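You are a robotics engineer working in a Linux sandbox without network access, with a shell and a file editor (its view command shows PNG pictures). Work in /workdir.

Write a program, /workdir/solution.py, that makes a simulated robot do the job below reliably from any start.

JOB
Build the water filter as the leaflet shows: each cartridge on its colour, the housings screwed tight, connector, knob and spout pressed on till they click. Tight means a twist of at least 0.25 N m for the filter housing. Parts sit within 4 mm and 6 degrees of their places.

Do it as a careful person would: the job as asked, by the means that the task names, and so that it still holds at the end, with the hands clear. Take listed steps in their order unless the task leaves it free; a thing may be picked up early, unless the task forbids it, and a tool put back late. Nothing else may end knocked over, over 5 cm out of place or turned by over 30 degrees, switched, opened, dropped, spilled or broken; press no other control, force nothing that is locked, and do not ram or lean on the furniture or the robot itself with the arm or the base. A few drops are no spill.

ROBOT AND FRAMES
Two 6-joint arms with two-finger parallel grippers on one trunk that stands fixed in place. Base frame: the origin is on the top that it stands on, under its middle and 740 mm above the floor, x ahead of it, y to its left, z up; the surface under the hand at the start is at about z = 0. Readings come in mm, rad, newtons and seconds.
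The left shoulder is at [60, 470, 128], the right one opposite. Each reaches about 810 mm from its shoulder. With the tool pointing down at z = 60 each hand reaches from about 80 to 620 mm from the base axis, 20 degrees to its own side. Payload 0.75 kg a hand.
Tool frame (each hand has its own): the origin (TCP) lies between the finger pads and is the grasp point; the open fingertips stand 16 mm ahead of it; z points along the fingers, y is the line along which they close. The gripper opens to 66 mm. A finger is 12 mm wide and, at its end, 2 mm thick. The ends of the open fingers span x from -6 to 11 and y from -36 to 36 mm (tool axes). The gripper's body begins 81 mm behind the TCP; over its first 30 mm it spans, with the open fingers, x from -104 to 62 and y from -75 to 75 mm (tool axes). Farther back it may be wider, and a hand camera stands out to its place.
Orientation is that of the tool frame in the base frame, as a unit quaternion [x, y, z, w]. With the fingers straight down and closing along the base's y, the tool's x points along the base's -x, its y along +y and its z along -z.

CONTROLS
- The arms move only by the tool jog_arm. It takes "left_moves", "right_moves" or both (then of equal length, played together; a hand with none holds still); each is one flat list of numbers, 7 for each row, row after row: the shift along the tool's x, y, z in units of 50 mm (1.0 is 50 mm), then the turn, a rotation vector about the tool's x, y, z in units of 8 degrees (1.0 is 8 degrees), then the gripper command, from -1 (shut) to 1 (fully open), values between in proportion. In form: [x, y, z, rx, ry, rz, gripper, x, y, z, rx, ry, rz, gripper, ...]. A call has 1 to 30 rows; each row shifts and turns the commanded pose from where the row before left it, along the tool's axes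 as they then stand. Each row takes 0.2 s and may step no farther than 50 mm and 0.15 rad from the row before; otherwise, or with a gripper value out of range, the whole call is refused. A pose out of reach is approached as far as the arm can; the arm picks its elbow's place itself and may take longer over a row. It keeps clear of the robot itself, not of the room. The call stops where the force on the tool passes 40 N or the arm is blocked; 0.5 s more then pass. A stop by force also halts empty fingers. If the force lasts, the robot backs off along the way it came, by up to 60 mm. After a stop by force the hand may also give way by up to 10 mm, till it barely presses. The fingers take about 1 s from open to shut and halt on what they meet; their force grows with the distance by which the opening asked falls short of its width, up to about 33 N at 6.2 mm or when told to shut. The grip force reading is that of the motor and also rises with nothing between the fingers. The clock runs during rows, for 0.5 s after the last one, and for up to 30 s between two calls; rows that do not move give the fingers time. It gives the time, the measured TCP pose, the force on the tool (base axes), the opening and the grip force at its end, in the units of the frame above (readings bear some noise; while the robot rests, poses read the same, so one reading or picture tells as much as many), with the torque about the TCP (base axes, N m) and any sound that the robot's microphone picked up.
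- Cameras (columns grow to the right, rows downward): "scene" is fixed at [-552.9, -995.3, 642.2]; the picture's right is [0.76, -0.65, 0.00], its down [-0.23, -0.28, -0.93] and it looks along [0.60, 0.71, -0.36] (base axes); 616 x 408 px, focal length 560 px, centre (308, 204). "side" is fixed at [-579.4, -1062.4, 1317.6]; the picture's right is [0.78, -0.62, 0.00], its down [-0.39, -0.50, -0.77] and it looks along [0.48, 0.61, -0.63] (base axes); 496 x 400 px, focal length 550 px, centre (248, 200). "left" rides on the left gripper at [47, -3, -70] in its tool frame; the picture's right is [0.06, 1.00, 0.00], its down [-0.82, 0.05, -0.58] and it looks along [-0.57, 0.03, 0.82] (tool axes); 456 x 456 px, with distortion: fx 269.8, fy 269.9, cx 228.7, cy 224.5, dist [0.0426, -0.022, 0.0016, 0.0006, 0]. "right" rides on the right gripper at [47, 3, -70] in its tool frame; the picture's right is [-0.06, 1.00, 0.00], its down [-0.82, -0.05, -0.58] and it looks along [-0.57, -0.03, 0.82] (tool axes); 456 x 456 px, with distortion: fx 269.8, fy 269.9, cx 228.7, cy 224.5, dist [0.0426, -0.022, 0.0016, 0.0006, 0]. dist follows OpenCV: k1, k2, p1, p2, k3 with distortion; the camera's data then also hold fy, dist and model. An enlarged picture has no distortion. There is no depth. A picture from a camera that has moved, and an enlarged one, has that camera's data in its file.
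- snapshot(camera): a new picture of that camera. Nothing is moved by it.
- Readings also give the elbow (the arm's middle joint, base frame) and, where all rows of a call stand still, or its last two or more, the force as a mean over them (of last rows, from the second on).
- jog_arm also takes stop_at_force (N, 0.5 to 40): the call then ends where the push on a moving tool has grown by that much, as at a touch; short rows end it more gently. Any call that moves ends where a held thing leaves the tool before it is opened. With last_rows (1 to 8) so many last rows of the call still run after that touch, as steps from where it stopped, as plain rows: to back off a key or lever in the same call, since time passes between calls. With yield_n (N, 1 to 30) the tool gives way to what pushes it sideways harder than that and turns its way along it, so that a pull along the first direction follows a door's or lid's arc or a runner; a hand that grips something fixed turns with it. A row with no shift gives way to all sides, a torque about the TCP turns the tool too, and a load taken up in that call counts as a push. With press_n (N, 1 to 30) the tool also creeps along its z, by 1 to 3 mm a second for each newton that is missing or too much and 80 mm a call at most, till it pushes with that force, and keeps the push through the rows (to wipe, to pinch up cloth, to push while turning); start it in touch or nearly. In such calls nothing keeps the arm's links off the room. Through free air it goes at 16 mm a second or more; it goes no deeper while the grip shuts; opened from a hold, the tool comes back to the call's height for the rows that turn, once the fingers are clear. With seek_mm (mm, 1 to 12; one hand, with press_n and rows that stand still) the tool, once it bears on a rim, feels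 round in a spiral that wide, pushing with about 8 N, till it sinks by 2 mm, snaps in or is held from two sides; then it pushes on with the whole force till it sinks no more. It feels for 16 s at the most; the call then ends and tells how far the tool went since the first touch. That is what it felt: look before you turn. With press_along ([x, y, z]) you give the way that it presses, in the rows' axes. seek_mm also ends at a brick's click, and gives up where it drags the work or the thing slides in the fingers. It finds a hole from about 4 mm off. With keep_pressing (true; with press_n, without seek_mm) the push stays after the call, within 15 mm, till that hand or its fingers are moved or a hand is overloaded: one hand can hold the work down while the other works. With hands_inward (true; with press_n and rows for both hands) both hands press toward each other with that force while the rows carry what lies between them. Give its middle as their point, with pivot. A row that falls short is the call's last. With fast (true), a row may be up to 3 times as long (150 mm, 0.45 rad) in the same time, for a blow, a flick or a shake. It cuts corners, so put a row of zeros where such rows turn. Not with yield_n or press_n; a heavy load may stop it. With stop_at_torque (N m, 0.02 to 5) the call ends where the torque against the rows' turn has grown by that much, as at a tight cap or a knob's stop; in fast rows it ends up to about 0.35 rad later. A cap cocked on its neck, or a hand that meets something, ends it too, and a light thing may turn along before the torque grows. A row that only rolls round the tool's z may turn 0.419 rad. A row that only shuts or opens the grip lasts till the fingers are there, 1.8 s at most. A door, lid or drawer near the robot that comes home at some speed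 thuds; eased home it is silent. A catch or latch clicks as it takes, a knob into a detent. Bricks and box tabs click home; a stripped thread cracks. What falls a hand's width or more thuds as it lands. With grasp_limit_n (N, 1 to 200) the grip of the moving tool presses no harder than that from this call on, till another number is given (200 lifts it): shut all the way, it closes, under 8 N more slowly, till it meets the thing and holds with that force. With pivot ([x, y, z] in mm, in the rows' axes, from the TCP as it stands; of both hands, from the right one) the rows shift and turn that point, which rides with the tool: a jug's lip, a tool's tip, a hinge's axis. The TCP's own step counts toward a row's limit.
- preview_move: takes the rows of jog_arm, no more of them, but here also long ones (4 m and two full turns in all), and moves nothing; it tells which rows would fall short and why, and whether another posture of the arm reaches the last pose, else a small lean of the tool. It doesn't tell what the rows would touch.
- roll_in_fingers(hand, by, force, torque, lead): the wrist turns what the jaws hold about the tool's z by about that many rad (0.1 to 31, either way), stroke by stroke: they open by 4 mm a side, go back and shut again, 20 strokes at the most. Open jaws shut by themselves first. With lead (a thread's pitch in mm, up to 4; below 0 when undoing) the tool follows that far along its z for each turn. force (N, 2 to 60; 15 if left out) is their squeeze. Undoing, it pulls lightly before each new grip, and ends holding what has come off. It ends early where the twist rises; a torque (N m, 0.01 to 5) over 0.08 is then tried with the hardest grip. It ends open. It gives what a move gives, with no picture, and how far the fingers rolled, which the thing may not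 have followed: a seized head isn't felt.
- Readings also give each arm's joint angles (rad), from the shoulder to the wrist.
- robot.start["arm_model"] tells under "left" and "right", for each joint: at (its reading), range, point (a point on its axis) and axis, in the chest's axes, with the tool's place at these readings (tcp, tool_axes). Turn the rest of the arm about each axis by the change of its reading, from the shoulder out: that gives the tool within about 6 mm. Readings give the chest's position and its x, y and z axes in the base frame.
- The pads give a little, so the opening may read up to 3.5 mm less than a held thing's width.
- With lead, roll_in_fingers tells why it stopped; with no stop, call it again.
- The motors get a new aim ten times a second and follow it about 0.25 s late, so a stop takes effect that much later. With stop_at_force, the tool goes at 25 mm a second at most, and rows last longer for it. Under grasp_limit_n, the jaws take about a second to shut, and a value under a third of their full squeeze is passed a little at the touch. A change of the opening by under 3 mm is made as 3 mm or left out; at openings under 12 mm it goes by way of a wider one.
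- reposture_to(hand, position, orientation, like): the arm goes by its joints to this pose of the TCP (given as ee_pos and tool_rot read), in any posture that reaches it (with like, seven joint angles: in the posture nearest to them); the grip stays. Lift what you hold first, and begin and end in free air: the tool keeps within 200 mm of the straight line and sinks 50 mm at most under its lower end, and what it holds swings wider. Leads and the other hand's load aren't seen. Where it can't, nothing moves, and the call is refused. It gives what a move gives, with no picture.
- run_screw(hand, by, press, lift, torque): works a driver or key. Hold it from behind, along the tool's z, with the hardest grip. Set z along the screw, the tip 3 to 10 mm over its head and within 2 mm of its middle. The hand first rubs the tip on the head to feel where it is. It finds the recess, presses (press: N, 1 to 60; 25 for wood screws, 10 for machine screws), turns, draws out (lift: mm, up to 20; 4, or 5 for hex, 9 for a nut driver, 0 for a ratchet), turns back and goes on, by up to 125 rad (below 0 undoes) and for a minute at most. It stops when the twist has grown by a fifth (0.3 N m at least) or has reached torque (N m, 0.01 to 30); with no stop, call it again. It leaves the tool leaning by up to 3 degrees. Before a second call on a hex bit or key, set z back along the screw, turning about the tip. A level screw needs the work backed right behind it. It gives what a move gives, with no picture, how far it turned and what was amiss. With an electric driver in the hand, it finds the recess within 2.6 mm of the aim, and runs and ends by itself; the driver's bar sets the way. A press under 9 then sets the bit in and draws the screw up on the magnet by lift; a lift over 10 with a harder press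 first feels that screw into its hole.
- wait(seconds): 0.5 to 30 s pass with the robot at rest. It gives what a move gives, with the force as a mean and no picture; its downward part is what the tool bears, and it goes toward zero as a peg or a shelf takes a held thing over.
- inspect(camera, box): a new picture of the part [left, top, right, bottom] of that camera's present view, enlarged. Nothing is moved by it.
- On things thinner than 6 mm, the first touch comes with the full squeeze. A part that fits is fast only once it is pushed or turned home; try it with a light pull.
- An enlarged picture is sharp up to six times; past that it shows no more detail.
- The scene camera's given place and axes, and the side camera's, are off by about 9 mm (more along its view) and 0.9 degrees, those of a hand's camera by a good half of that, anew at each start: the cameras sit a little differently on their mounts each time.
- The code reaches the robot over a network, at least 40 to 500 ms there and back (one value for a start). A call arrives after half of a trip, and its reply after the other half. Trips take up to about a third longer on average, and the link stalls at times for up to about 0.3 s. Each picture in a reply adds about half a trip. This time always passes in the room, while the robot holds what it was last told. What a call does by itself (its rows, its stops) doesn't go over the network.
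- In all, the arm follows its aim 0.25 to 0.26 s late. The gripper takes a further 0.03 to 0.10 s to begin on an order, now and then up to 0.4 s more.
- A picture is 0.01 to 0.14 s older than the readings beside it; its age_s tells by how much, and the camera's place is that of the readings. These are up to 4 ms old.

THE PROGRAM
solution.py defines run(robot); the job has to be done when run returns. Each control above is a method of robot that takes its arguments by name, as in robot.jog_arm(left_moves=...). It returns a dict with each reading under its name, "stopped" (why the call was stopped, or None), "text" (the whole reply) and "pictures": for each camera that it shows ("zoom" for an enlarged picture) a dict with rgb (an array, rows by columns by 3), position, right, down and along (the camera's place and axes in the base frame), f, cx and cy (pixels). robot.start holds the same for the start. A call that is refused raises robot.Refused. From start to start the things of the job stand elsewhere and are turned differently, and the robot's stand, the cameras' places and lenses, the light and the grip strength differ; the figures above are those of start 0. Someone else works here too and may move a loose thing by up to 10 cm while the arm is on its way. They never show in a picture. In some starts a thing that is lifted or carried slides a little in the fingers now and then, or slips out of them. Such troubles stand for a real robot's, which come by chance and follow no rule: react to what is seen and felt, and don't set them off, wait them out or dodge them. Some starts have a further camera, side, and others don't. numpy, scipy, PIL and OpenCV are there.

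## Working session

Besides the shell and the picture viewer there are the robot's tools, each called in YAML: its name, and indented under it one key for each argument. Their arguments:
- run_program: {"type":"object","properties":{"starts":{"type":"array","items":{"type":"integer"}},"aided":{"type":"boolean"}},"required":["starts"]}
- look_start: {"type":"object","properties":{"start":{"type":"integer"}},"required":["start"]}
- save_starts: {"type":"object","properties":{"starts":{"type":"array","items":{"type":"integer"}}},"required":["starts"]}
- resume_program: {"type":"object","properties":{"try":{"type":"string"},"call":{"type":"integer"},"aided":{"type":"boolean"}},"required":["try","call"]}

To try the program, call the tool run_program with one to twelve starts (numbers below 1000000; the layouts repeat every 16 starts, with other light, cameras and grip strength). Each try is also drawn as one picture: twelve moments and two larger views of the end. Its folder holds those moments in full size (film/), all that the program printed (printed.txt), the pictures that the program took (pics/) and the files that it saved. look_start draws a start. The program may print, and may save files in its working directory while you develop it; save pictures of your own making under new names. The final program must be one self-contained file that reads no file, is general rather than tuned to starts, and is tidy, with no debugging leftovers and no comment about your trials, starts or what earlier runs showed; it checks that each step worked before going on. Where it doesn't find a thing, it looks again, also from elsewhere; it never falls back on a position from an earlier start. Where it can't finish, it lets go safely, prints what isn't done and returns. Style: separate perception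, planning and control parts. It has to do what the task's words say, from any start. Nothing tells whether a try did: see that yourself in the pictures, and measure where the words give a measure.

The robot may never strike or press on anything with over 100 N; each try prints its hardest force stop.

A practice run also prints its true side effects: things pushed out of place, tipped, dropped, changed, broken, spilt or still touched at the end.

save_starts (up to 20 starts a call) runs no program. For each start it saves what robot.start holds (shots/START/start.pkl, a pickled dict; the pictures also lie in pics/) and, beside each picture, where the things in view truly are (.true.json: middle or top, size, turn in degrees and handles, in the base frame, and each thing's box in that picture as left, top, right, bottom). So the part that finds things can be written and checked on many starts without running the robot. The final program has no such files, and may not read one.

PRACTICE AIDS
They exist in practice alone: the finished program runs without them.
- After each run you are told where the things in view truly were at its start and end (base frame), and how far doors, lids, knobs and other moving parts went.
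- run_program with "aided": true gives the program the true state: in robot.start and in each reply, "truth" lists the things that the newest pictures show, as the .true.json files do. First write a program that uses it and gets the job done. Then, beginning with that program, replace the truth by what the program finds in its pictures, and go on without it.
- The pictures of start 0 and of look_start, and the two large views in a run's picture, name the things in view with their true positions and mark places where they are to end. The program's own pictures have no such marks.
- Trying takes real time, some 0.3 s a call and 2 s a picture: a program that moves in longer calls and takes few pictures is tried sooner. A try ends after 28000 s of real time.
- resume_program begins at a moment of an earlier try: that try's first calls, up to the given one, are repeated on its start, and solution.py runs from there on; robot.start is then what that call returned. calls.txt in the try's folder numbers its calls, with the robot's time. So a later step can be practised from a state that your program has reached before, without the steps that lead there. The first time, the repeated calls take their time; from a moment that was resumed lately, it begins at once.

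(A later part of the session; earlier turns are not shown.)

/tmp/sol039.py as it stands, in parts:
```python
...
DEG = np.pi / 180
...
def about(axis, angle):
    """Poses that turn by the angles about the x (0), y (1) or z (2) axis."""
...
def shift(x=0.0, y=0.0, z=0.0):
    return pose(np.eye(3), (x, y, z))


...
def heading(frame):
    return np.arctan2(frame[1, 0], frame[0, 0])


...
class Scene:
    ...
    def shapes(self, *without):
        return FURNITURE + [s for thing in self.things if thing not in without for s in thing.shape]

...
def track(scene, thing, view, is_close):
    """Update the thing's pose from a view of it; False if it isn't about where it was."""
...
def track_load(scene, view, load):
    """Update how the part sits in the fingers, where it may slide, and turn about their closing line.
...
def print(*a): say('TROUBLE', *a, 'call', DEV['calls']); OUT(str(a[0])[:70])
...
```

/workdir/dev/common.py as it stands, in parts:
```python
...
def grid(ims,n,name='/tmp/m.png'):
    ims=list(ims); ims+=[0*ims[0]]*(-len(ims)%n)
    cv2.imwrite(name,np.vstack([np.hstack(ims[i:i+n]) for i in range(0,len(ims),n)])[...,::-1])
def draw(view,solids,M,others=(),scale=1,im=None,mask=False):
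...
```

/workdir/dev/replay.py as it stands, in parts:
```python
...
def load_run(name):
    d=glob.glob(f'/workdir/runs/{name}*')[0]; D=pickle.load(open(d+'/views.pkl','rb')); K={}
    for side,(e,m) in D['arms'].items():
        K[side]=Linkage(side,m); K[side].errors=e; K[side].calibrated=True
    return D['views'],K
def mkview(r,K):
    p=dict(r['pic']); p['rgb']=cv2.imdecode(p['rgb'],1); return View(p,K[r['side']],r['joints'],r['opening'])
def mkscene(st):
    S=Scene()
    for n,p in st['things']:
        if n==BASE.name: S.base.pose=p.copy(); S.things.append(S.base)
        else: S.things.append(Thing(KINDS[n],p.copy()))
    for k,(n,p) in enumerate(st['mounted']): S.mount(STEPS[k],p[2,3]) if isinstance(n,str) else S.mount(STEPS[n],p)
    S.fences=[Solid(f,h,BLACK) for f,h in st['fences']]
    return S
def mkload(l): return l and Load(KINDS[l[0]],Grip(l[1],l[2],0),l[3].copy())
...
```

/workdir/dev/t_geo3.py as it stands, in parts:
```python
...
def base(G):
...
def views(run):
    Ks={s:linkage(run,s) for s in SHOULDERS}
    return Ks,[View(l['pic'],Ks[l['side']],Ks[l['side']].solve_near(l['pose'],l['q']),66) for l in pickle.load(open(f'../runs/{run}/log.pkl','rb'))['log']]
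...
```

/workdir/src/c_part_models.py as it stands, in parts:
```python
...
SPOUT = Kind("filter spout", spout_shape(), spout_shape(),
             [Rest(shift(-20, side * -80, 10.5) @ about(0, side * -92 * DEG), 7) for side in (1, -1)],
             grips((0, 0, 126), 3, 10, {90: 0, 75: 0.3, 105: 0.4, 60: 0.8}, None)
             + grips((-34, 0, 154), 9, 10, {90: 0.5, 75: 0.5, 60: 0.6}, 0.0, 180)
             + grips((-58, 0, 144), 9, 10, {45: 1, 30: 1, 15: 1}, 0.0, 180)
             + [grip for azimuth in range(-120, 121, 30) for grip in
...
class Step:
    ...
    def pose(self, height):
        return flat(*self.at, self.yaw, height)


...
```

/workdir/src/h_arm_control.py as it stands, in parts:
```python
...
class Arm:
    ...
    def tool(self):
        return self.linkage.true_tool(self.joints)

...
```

View /tmp/m.png

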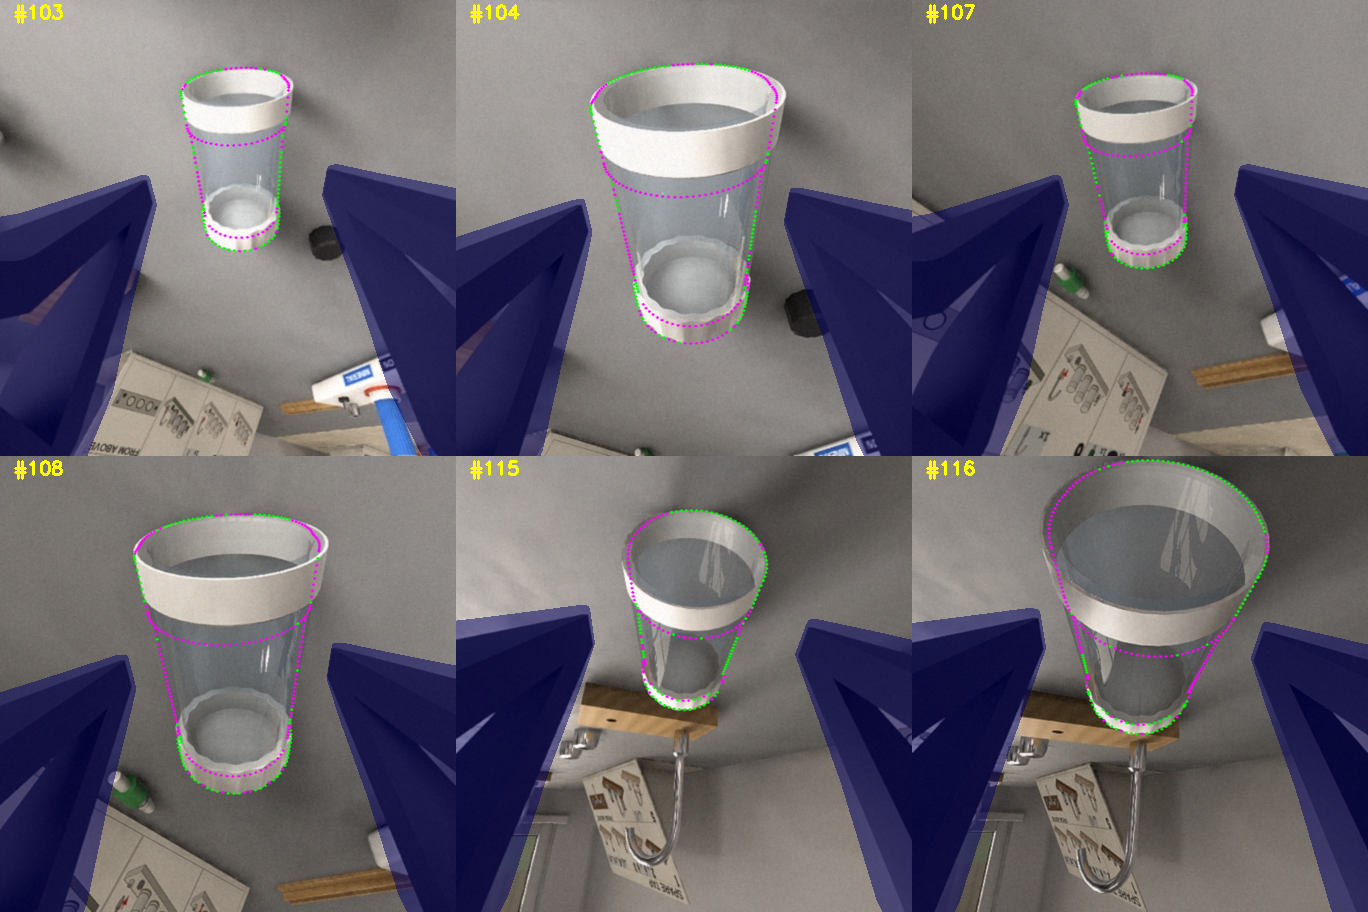

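```bash
cd /workdir; awk '/STEP 11 /{f=1} f{print}' runs/039_start44/trace.txt | cut -c1-220 | grep -av "adv.*push-\?[0-3](" | head -70; echo ======;  awk '/STEP 11 /{f=1} f{print}' runs/039_start43/trace.txt | cut -c1-220 | grep -av " adv" | head -70
```

```text
! STEP 11 call 924 t 1072 real 1651
!  plan filter spout at [365. -82.] R slope 75 cost 7.4  PASS 
  > pick 924
  > approach 924
   track #93 True 0.79/0.54/41 d[3.4 2.1 0.8] r[ 0.  -0.4  0.1] at [367.7 -79.7 119.7] TRUE [355. -88.  85.] y-41 t3 z[4.0, 167.0]
      928 adv16.0 left59.9 off3.0 tw0.8 push-14(-0) lag-9.5 lat6 w28.1
   track #94 True 0.82/0.53/57 d[-1.1  0.5 -0.2] r[0.2 0.2 0.4] at [367.1 -79.7 119.5] TRUE [355. -88.  85.] y-41 t3 z[4.0, 167.0]
      942 adv7.0 left45.5 off3.4 tw0.5 push-12(2) lag16.1 lat3 w8.5
      943 adv7.0 left42.9 off7.0 tw1.3 push-10(4) lag20.5 lat6 w8.5
      944 adv8.6 left38.0 off2.8 tw0.8 push-10(4) lag24.3 lat4 w8.5
      945 adv12.6 left24.8 off3.9 tw0.3 push-10(4) lag23.6 lat4 w8.5
!   picked w8.5 grip 33.1
  > pass_on 947
   track_load #95 True 0.45/0.00/48 0.76/0.00/66 0.59/0.00/63 0.55/0.00/58 0.50/0.00/58 0.39/0.00/46 0.50/0.00/37 d[-18.3  -6.9  -2.8] r[ 2.  -7.8  0.3] at [235.6  -4.7 136.1] TRUE [222. -16. 100.] y-31 t2 z[20.0, 181.0]
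  > approach 949
!    track #96 False 0.72/0.00/82 d[0. 0. 0.] r[0. 0. 0.] at [236.1  -4.  136.2] TRUE [222. -17.  99.] y-31 t2 z[18.0, 179.0]
   track_load #97 True 0.81/0.00/41 d[-0.  -0.1 -0. ] r[ 0. -0. -0.] at [235.8  -5.4 134. ] TRUE [222. -17.  98.] y-31 t2 z[18.0, 179.0]
  > approach 953
!    track #98 False 0.76/0.01/80 d[0. 0. 0.] r[0. 0. 0.] at [235.9  -4.7 134.1] TRUE [222. -17.  98.] y-31 t2 z[17.0, 179.0]
   track_load #99 True 0.79/0.00/43 d[-0.  -0.1 -0. ] r[ 0. -0. -0.] at [235.8  -5.5 133.5] TRUE [222. -17.  98.] y-31 t2 z[17.0, 179.0]
  > approach 957
!    track #100 False 0.75/0.01/80 d[0. 0. 0.] r[0. 0. 0.] at [236.   -4.8 133.7] TRUE [222. -18.  98.] y-31 t2 z[17.0, 179.0]
! TROUBLE filter spout: it has gone from its place call 960
  > recover 960
      961 adv7.0 left42.9 off1.8 tw0.4 push-9(5) lag14.8 lat7 w8.5
      962 adv8.7 left32.5 off0.6 tw0.3 push-9(5) lag13.0 lat7 w8.5
  > set_down 964
  > hover 964
   track_load #101 True 0.62/0.00/39 d[-0.2 -0.1 -0.1] r[-0.  -0.1  0.2] at [ 314.3 -200.9  103.8] TRUE [ 322. -232.   85.] y-30 t58 z[32.0, 138.0]
      968 adv10.0 left31.7 off0.5 tw0.5 push-12(2) lag-3.4 lat1 w8.5
  > release 979
      981 adv8.0 left82.0 off3.5 tw0.7 push-13(1) lag8.0 lat4 w27.8
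      982 adv10.4 left72.3 off2.8 tw1.0 push-14(0) lag8.7 lat4 w27.8
!  plan filter spout at [ 313. -199.] R slope -0 cost 4.8  PASS 
  > pick 985
  > approach 985
!    track #102 False 0.22/0.37/113 d[0. 0. 0.] r[0. 0. 0.] at [ 312.6 -199.4   61.8] TRUE [ 326. -251.    8.] y146 t92 z[-4.0, 20.0]
! TROUBLE filter spout: it has gone from its place call 987
  > recover 987
! TROUBLE filter spout: no hand can take the filter spout to its place call 1019
  > recover 1019
! TROUBLE filter spout: no hand can take the filter spout to its place call 1020
  > recover 1020
! TROUBLE filter spout: no hand can take the filter spout to its place call 1021
  > recover 1021
! TROUBLE filter spout: no hand can take the filter spout to its place call 1022
  > recover 1022
! TROUBLE filter spout: no hand can take the filter spout to its place call 1023
  > recover 1023
! GIVEN UP the filter spout didn't get into its place
======
! STEP 11 call 1434 t 1521 real 2168
!  plan filter spout at [ 412. -291.] R slope 75 cost 6.2  PASS 
  > pick 1434
  > approach 1434
   track #104 True 0.72/0.57/47 d[2.  2.1 0.5] r[ 0.4 -0.4  0.1] at [ 413.4 -289.7  119.9] TRUE [ 404. -296.   85.] y-33 t3 z[4.0, 167.0]
   track #105 True 0.77/0.53/58 d[0.9 0.2 0.3] r[ 0.1 -0.4 -0. ] at [ 413.5 -289.6  120.1] TRUE [ 404. -296.   85.] y-33 t3 z[4.0, 167.0]
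!   picked w8.9 grip 32.7
  > pass_on 1456
   track_load #106 True 0.65/0.00/51 d[-0.4 -0.7 -0.1] r[ 0.  -0.1 -0.9] at [226.2 -82.8 211.8] TRUE [215. -92. 178.] y-30 t3 z[96.0, 260.0]
  > approach 1458
   track #107 True 0.88/0.22/86 d[-2.8 -4.9  1.3] r[-0.3  1.3 -1. ] at [226.4 -86.7 213.2] TRUE [216. -91. 179.] y-30 t3 z[97.0, 260.0]
   track #108 True 0.80/0.40/115 d[0.6 1.5 0.1] r[ 0.4 -0.1  0. ] at [226.8 -85.9 213.3] TRUE [216. -91. 179.] y-30 t3 z[98.0, 261.0]
  > insert 1482
  > hover 1482
!    track_base #109 False 0.49/0.20/33 0.43/0.19/32 d[0. 0. 0.] r[0. 0. 0.] at [373.5 156.   29.3] TRUE [370. 158.  29.] y80 t0 z[0.0, 58.0]
   track_load #109 True 0.26/0.00/59 0.50/0.00/65 0.49/0.00/64 0.46/0.00/63 0.49/0.00/67 0.42/0.00/69 0.45/0.00/70 d[-3.  -0.7 -1.5] r[-0.1  0.6 -0.5] at [399.7 313.4 231.5] TRUE [406. 312. 197.] y80 t1 z[117.0, 277.0]
   refind_base #110 True 0.89/0.41/74 d[ 0.3 -0.1 -0.1] r[-0.1  0.  -0. ] at [373.8 156.   29.2] TRUE [370. 158.  29.] y80 t0 z[0.0, 58.0]
  > hover 1492
!    track_base #113 False 0.68/0.17/32 0.73/0.17/32 d[0. 0. 0.] r[0. 0. 0.] at [373.8 156.   29.2] TRUE [370. 158.  29.] y80 t0 z[0.0, 58.0]
   track_load #113 True 0.62/0.00/68 d[-0.1  0.  -0.1] r[-0.  -0.1 -0.1] at [404.  314.2 235.1] TRUE [410. 313. 200.] y80 t0 z[120.0, 280.0]
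   refind_base #114 True 0.87/0.40/76 d[-0.1  0.2 -0. ] r[ 0.1  0.1 -0. ] at [373.7 156.2  29.1] TRUE [370. 158.  29.] y80 t0 z[0.0, 58.0]
! TROUBLE filter spout: it can't be made out over its place call 1500
  > recover 1500
  > set_down 1500
  > hover 1500
   track_load #117 True 0.67/0.00/67 d[-0.2 -0.  -0.2] r[ 0.  -0.5  0.2] at [171.6 274.3 105. ] TRUE [199. 270.  88.] y152 t60 z[39.0, 136.0]
  > release 1515
!  plan filter spout at [170. 274.] L slope 15 cost 9.7  PASSPASS 
  > pick 1522
  > approach 1522
!    track #118 False 0.20/0.47/125 d[0. 0. 0.] r[0. 0. 0.] at [169.9 274.   61.8] TRUE [194. 280.   8.] y-10 t92 z[-4.0, 20.0]
! TROUBLE filter spout: it has gone from its place call 1524
  > recover 1524
!  plan filter spout at [159. 278.] L slope -0 cost 9.5  PASSPASS 
  > pick 1532
  > approach 1532
   track #122 True 0.66/0.45/114 d[-0.8  1.2  0.7] r[-0.1 -1.  -0.1] at [158.8 279.6   4.9] TRUE [194. 280.   8.] y-10 t92 z[-4.0, 20.0]
   track #123 True 0.63/0.42/152 d[0.3 0.3 0.6] r[ 0.4 -0.6  0.4] at [158.8 279.2   4.8] TRUE [194. 280.   8.] y-10 t92 z[-4.0, 20.0]
!   picked w16.6 grip 33.3
  > pass_on 1555
   track_load #124 True 0.71/0.00/146 d[ 0.  -1.2  0.1] r[ 0.1 -0.3 -0. ] at [231.6  79.7 214.3] TRUE [221.  73. 177.] y-30 t1 z[97.0, 257.0]
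  > approach 1558
   track #125 True 0.73/0.52/81 d[-1.4  0.3 -0.3] r[ 0.  -1.2  0.9] at [227.3  79.7 212.9] TRUE [221.  74. 176.] y-30 t1 z[96.0, 256.0]
   track #126 True 0.81/0.51/97 d[ 0.6  1.3 -0.7] r[ 0.6 -0.5 -0.2] at [226.9  79.7 211.9] TRUE [221.  74. 175.] y-30 t1 z[96.0, 255.0]
  > pass_on 1582
   track_load #127 True 0.91/0.00/34 d[-0.1  0.3 -0.1] r[ 0.1 -0.  -0.4] at [228.3 -81.1 137.2] TRUE [230. -86. 102.] y31 t2 z[21.0, 183.0]
  > approach 1587
   track #128 True 0.47/0.45/103 d[ 5.5 -6.5 -0.6] r[-1.4 -1.3 -1.5] at [230.3 -84.8 137.9] TRUE [230. -87. 101.] y31 t2 z[19.0, 182.0]
   track #129 True 0.53/0.42/132 d[-0.2 -0.5 -0. ] r[-0.2 -0.   0.2] at [230.1 -84.8 137.9] TRUE [229. -87. 100.] y30 t2 z[19.0, 181.0]
  > insert 1611
  > hover 1611
   track_base #130 True 0.77/0.75/88 0.80/0.75/90 d[ 0.7 -0.1 -0.5] r[ 0.3 -0.2  0.2] at [374.4 155.9  28.6] TRUE [370. 158.  29.] y80 t0 z[0.0, 58.0]
   track_load #130 True 0.43/0.00/100 0.36/0.00/101 0.49/0.00/104 0.43/0.00/107 0.31/0.00/121 0.34/0.00/115 0.39/0.00/109 d[-6.2 -1.4  1.1] r[-0.2 -2.1 -1.7] at [407.1 313.9 229.7] TRUE [400. 319. 191.] y84 t4 z[108.0, 2
   track_base #131 True 0.83/0.74/107 d[-0.8  0.  -0. ] r[ 0.  -0.  -0.3] at [373.6 156.   28.6] TRUE [370. 158.  29.] y80 t0 z[0.0, 58.0]
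   track_load #131 True 0.37/0.00/221 0.48/0.00/233 0.43/0.00/236 0.39/0.00/209 0.46/0.00/195 0.48/0.00/192 0.48/0.00/186 d[21.1  1.8 -4.1] r[-0.8  5.9  1.2] at [392.6 315.3 174.7] TRUE [395. 319. 139.] y82 t5 z[56.0, 22
  > enter 1623
!   HEARD snap call 1646
!   enter True left -2.5 push 14 call 1646
  > release 1646
! END call 1653 t 1814 real 2500
```

```bash
cd /workdir; awk '/STEP 11 /{f=1} f{print}' runs/039_start34/trace.txt | cut -c1-260 | grep -av "adv.*push-\?[0-3](" | head -70; cd dev; python3 replay.py 039_start34 93 94 95 96
```

```text
! STEP 11 call 908 t 1290 real 1845
!  plan filter spout at [ 363. -308.] R slope 75 cost 0.8 f  
  > pick 908
  > approach 908
   track #93 True 0.86/0.55/54 d[-0.1 -1.  -1. ] r[-0.6  0.1  0.4] at [ 363.3 -308.   118.6] TRUE [ 356. -307.   85.] y-37 t3 z[4.0, 167.0]
      912 adv16.0 left68.9 off1.5 tw0.6 push-11(3) lag-1.0 lat1 w27.6
   track #94 True 0.90/0.41/88 d[-0.2  0.7 -0.4] r[ 0.5 -0.1  0. ] at [ 363.  -308.2  118. ] TRUE [ 356. -307.   85.] y-37 t3 z[4.0, 167.0]
      926 adv7.0 left44.0 off3.4 tw0.7 push-11(3) lag9.9 lat3 w8.8
      927 adv7.8 left40.0 off3.1 tw1.1 push-10(4) lag13.7 lat1 w8.8
      928 adv11.0 left30.3 off1.2 tw0.5 push-9(5) lag14.9 lat1 w8.8
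!   picked w8.8 grip 32.9
  > insert 930
  > hover 930
   track_base #95 True 0.87/0.56/105 0.88/0.57/105 d[ 1.   0.1 -0.1] r[-0.1 -0.4  0.1] at [312.2 129.3  29.6] TRUE [304. 136.  29.] y-90 t0 z[0.0, 58.0]
   track_load #95 True 0.56/0.00/42 d[ 1.5 -0.1  0.5] r[ 0.1  0.7 -0. ] at [311.6 -30.2 229.2] TRUE [295. -20. 198.] y-96 t1 z[117.0, 278.0]
      934 adv14.0 left53.7 off2.9 tw1.8 push-11(3) lag-18.7 lat15 w8.7
   track_base #96 True 0.97/0.69/42 d[-0.1  0.3  0. ] r[-0.  0. -0.] at [312.1 129.6  29.6] TRUE [304. 136.  29.] y-90 t0 z[0.0, 58.0]
   track_load #96 True 1.00/0.00/25 d[ 0.5 -0.5  0.2] r[0.1 0.2 0.2] at [306.5 -33.4 178.4] TRUE [291. -23. 147.] y-96 t2 z[66.0, 228.0]
  > enter 939
      943 adv2.5 left27.7 off0.7 tw0.5 push-6(-4) lag-9.2 lat8 w8.7
      945 adv2.5 left23.4 off0.8 tw0.3 push-7(-4) lag-8.5 lat10 w8.7
      960 adv2.0 left-3.8 off0.7 tw0.1 push5(7) lag-7.1 lat6 w8.7
      961 adv2.0 left-3.9 off1.2 tw0.2 push8(10) lag-5.2 lat6 w8.7
      962 adv2.0 left-4.0 off1.5 tw0.3 push10(12) lag-3.3 lat7 w8.7
      963 adv2.0 left-4.1 off2.7 tw0.8 push11(13) lag-1.4 lat6 w8.7
      964 adv2.0 left-4.1 off2.9 tw1.1 push12(14) lag0.5 lat6 w8.7
      965 adv2.0 left-4.1 off2.6 tw1.3 push13(15) lag2.6 lat6 w8.7
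      966 adv2.0 left-4.1 off3.0 tw1.6 push13(15) lag4.6 lat5 w8.7
      967 adv2.0 left-4.2 off3.3 tw1.7 push15(17) lag6.5 lat5 w8.7
!   HEARD snap call 968
      968 adv2.0 left-5.2 off5.4 tw2.5 push15(17) lag7.5 lat10 w8.8
!   enter True left -5.2 push 15 call 968
  > release 968
      971 adv8.0 left81.2 off1.2 tw0.4 push-11(3) lag16.6 lat4 w27.8
      972 adv11.1 left70.0 off0.7 tw0.6 push-12(2) lag16.4 lat4 w27.8
      973 adv20.0 left58.7 off1.2 tw0.8 push-11(3) lag25.1 lat2 w27.8
! END call 975 t 1376 real 1959
[('track', True)]
[('track', True)]
[('track_base', True), ('track_load', True)]
[('track_base', True), ('track_load', True)]
```

View /tmp/m.png

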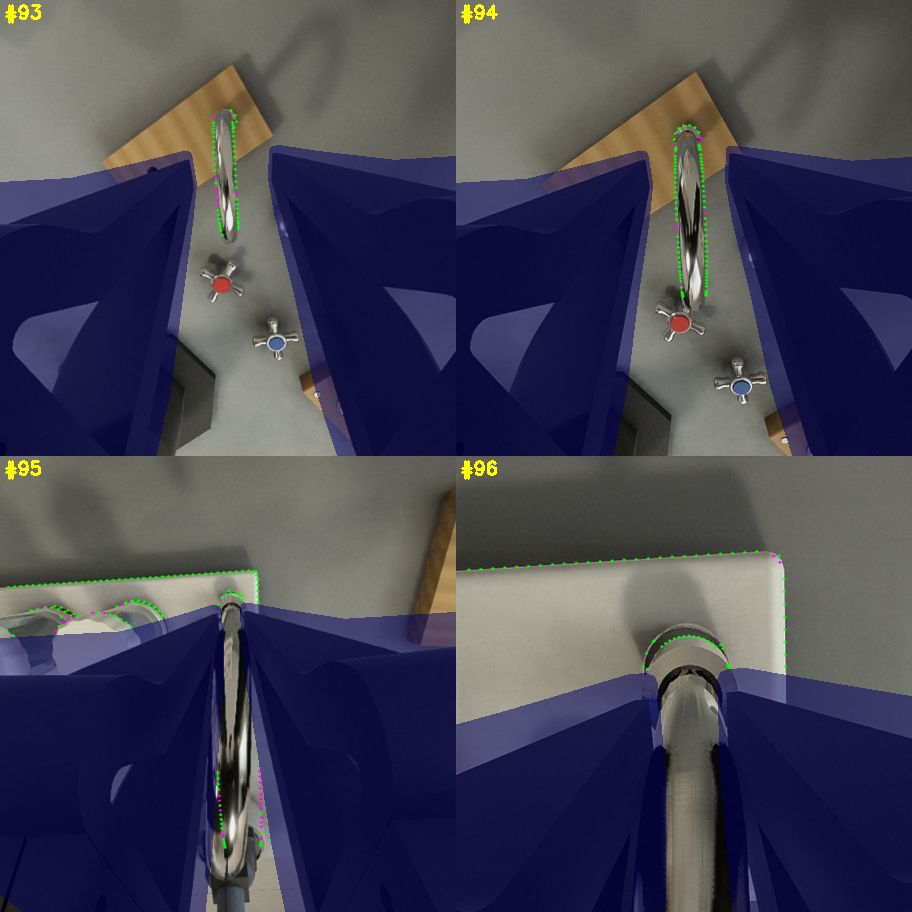

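```bash
cd /workdir/dev; cat > a_tmp.py <<'E'
exec(open('replay.py').read())
for d in sorted(glob.glob('/workdir/runs/03*')):
    if not os.path.exists(d+'/views.pkl'): continue
    name=os.path.basename(d); R,K=load_run(name)
    for n,r in enumerate(R):
        for u in r.get('uses',[]):
            nm,st,a,b=u
            try: S=mkscene(st)
            except Exception: continue
            T={x['name']:x for x in r['truth']}
            if 'filter spout' not in T: continue
            v=None
            if nm=='track_load' and a[0]=='filter spout':
                v=mkview(r,K); l=mkload(a); track_load(S,v,l); P=v.tool@l.pose
            elif nm=='track' and S.things[a].kind is SPOUT:
                v=mkview(r,K); t=S.things[a]; track(S,t,v,b); P=t.pose
            if v is None: continue
            by=T.get('filter base',{}).get('yaw',np.nan)
            print(name,n,nm,v.linkage is K['left'] and 'L' or 'R','est %.1f true %.0f tilt %s | base est %.1f true %.0f | fingers %.1f'%(heading(P)/DEG+90,T['filter spout']['yaw'],T['filter spout']['tilt'],heading(S.base.pose)/DEG,by,np.degrees(np.arcsin(P[:3,0]@v.tool[:3,1]))))
E
python3 a_tmp.py 2>&1 | tail -70
```

```text
037_start3 19 track R est -40.7 true -41 tilt 3 | base est -90.1 true -90 | fingers -1.2
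037_start3 20 track R est -40.7 true -41 tilt 3 | base est -90.1 true -90 | fingers -0.3
037_start3 24 track R est -40.3 true -41 tilt 3 | base est -90.1 true -90 | fingers -0.5
037_start3 25 track R est -40.5 true -41 tilt 3 | base est -90.1 true -90 | fingers -0.0
037_start3 29 track R est -40.1 true -41 tilt 3 | base est -90.1 true -90 | fingers -0.6
037_start3 30 track R est -40.6 true -41 tilt 3 | base est -90.1 true -90 | fingers -0.3
037_start3 34 track R est -40.1 true -41 tilt 3 | base est -90.1 true -90 | fingers -0.5
037_start3 35 track R est -40.8 true -41 tilt 3 | base est -90.1 true -90 | fingers -0.7
037_start3 39 track R est -40.4 true -41 tilt 3 | base est -90.1 true -90 | fingers -0.6
037_start3 40 track R est -40.6 true -41 tilt 3 | base est -90.1 true -90 | fingers -0.2
037_start3 44 track R est -40.2 true -41 tilt 3 | base est -90.1 true -90 | fingers 0.2
037_start3 45 track R est -40.7 true -41 tilt 3 | base est -90.1 true -90 | fingers -0.1
037_start3 49 track R est -39.4 true -41 tilt 3 | base est -90.1 true -90 | fingers 1.5
037_start3 50 track R est -40.4 true -41 tilt 3 | base est -90.1 true -90 | fingers -0.9
038_start3 8 track R est -40.1 true -41 tilt 3 | base est -89.3 true -90 | fingers -0.8
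038_start3 9 track R est -40.3 true -41 tilt 3 | base est -89.3 true -90 | fingers 0.0
038_start3 10 track_load R est 269.2 true -90 tilt 2 | base est -89.8 true -90 | fingers -0.9
038_start3 11 track_load R est -89.8 true -89 tilt 0 | base est -89.8 true -90 | fingers -0.9
038_start3 12 track_load R est -89.9 true -89 tilt 2 | base est -89.8 true -90 | fingers -0.9
038_start3 13 track_load R est -89.8 true -89 tilt 1 | base est -89.8 true -90 | fingers -0.9
038_start3 14 track_load R est -89.8 true -89 tilt 2 | base est -89.8 true -90 | fingers -0.9
038_start3 15 track_load R est -89.8 true -89 tilt 1 | base est -89.8 true -90 | fingers -0.9
038_start3 16 track_load R est -89.8 true -89 tilt 1 | base est -89.8 true -90 | fingers -0.9
038_start3 17 track_load R est -89.4 true -89 tilt 2 | base est -89.7 true -90 | fingers -0.9
038_start3 18 track_load R est 179.8 true -179 tilt 4 | base est -89.7 true -90 | fingers -1.4
038_start3 19 track R est 180.2 true 58 tilt 92 | base est -89.7 true -90 | fingers 0.2
039_start34 93 track R est -37.3 true -37 tilt 3 | base est -91.3 true -90 | fingers 0.3
039_start34 94 track R est -37.3 true -37 tilt 3 | base est -91.3 true -90 | fingers -0.3
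039_start34 95 track_load R est 268.0 true -96 tilt 1 | base est -91.3 true -90 | fingers -0.1
039_start34 96 track_load R est 268.4 true -96 tilt 2 | base est -91.3 true -90 | fingers -0.3
039_start37 119 track R est -29.9 true -30 tilt 3 | base est 48.2 true 48 | fingers 1.0
039_start37 120 track R est -29.9 true -30 tilt 3 | base est 48.2 true 48 | fingers 0.1
039_start37 124 track R est -29.3 true -30 tilt 3 | base est 48.2 true 48 | fingers 0.7
039_start37 125 track R est -29.3 true -30 tilt 3 | base est 48.2 true 48 | fingers -0.1
039_start37 129 track R est -29.4 true -30 tilt 3 | base est 48.2 true 48 | fingers 1.0
039_start37 130 track R est -29.4 true -30 tilt 3 | base est 48.2 true 48 | fingers 0.1
039_start37 134 track R est -30.1 true -30 tilt 3 | base est 48.2 true 48 | fingers 0.2
039_start37 138 track R est -28.9 true -30 tilt 3 | base est 48.2 true 48 | fingers 0.0
039_start37 142 track R est -29.1 true -30 tilt 3 | base est 48.2 true 48 | fingers -0.0
039_start37 146 track R est -29.3 true -30 tilt 3 | base est 48.2 true 48 | fingers 0.3
039_start37 147 track R est -29.3 true -30 tilt 3 | base est 48.2 true 48 | fingers -0.2
039_start43 104 track R est -33.2 true -33 tilt 3 | base est 79.7 true 80 | fingers 0.2
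039_start43 105 track R est -33.2 true -33 tilt 3 | base est 79.7 true 80 | fingers -0.1
039_start43 106 track_load R est -29.0 true -30 tilt 3 | base est 79.7 true 80 | fingers -0.8
039_start43 107 track L est -30.0 true -30 tilt 3 | base est 79.7 true 80 | fingers 30.6
039_start43 108 track L est -30.0 true -30 tilt 3 | base est 79.7 true 80 | fingers 30.0
039_start43 109 track_load L est 80.0 true 80 tilt 1 | base est 79.7 true 80 | fingers 30.0
039_start43 113 track_load L est 79.8 true 80 tilt 0 | base est 79.7 true 80 | fingers 30.0
039_start43 117 track_load L est 149.5 true 152 tilt 60 | base est 79.6 true 80 | fingers 30.0
039_start43 118 track L est 150.0 true -10 tilt 92 | base est 79.6 true 80 | fingers -89.1
039_start43 122 track L est 162.5 true -10 tilt 92 | base est 79.6 true 80 | fingers -89.3
039_start43 123 track L est 163.0 true -10 tilt 92 | base est 79.6 true 80 | fingers -89.3
039_start43 124 track_load L est -30.2 true -30 tilt 1 | base est 79.6 true 80 | fingers -89.9
039_start43 125 track R est -29.4 true -30 tilt 1 | base est 79.6 true 80 | fingers 1.6
039_start43 126 track R est -29.6 true -30 tilt 1 | base est 79.6 true 80 | fingers -0.3
039_start43 127 track_load R est 30.5 true 31 tilt 2 | base est 79.6 true 80 | fingers 0.1
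039_start43 128 track L est 29.1 true 31 tilt 2 | base est 79.6 true 80 | fingers -1.3
039_start43 129 track L est 29.4 true 30 tilt 2 | base est 79.6 true 80 | fingers 0.1
039_start43 130 track_load L est 81.3 true 84 tilt 4 | base est 79.8 true 80 | fingers 1.8
039_start43 131 track_load L est 78.9 true 82 tilt 5 | base est 79.6 true 80 | fingers 0.9
039_start44 93 track R est -40.6 true -41 tilt 3 | base est 23.1 true 23 | fingers 0.1
039_start44 94 track R est -40.1 true -41 tilt 3 | base est 23.1 true 23 | fingers -0.2
039_start44 95 track_load R est -30.6 true -31 tilt 2 | base est 23.1 true 23 | fingers 0.5
039_start44 96 track L est -30.7 true -31 tilt 2 | base est 23.1 true 23 | fingers -30.5
039_start44 97 track_load R est -30.6 true -31 tilt 2 | base est 23.1 true 23 | fingers 0.5
039_start44 98 track L est -30.7 true -31 tilt 2 | base est 23.1 true 23 | fingers -30.5
039_start44 99 track_load R est -30.6 true -31 tilt 2 | base est 23.1 true 23 | fingers 0.4
039_start44 100 track L est -30.7 true -31 tilt 2 | base est 23.1 true 23 | fingers -30.6
039_start44 101 track_load R est -30.7 true -30 tilt 58 | base est 23.1 true 23 | fingers 0.7
039_start44 102 track R est -30.0 true 146 tilt 92 | base est 23.1 true 23 | fingers 89.4
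```

```bash
cd /workdir/dev; cat > a_tmp.py <<'E'
exec(open('replay.py').read())
R,K=load_run('039_start34'); r=R[95]; u=[u for u in r['uses'] if u[0]=='track_load'][0]
v=mkview(r,K); S=mkscene(u[1]); l=mkload(u[2]); ims=[]
print(l.pose)
v.clear[:]=True
for a in (0,-4.5):
    P=v.tool@l.pose@shift(34,0,0)@about(2,a*DEG)@shift(-34,0,0)
    ims.append(draw(v,SPOUT.shape,P,S.shapes(),scale=2)[200:,250:700])
ims.append(cv2.resize(v.rgb,None,fx=2,fy=2,interpolation=cv2.INTER_CUBIC)[200:,250:700])
grid(ims,3)
E
python3 a_tmp.py
```

```text
[[ -0.97  -0.     0.25 -28.16]
 [ -0.     1.    -0.     0.13]
 [ -0.25  -0.    -0.97 124.17]
 [  0.     0.     0.     1.  ]]
```

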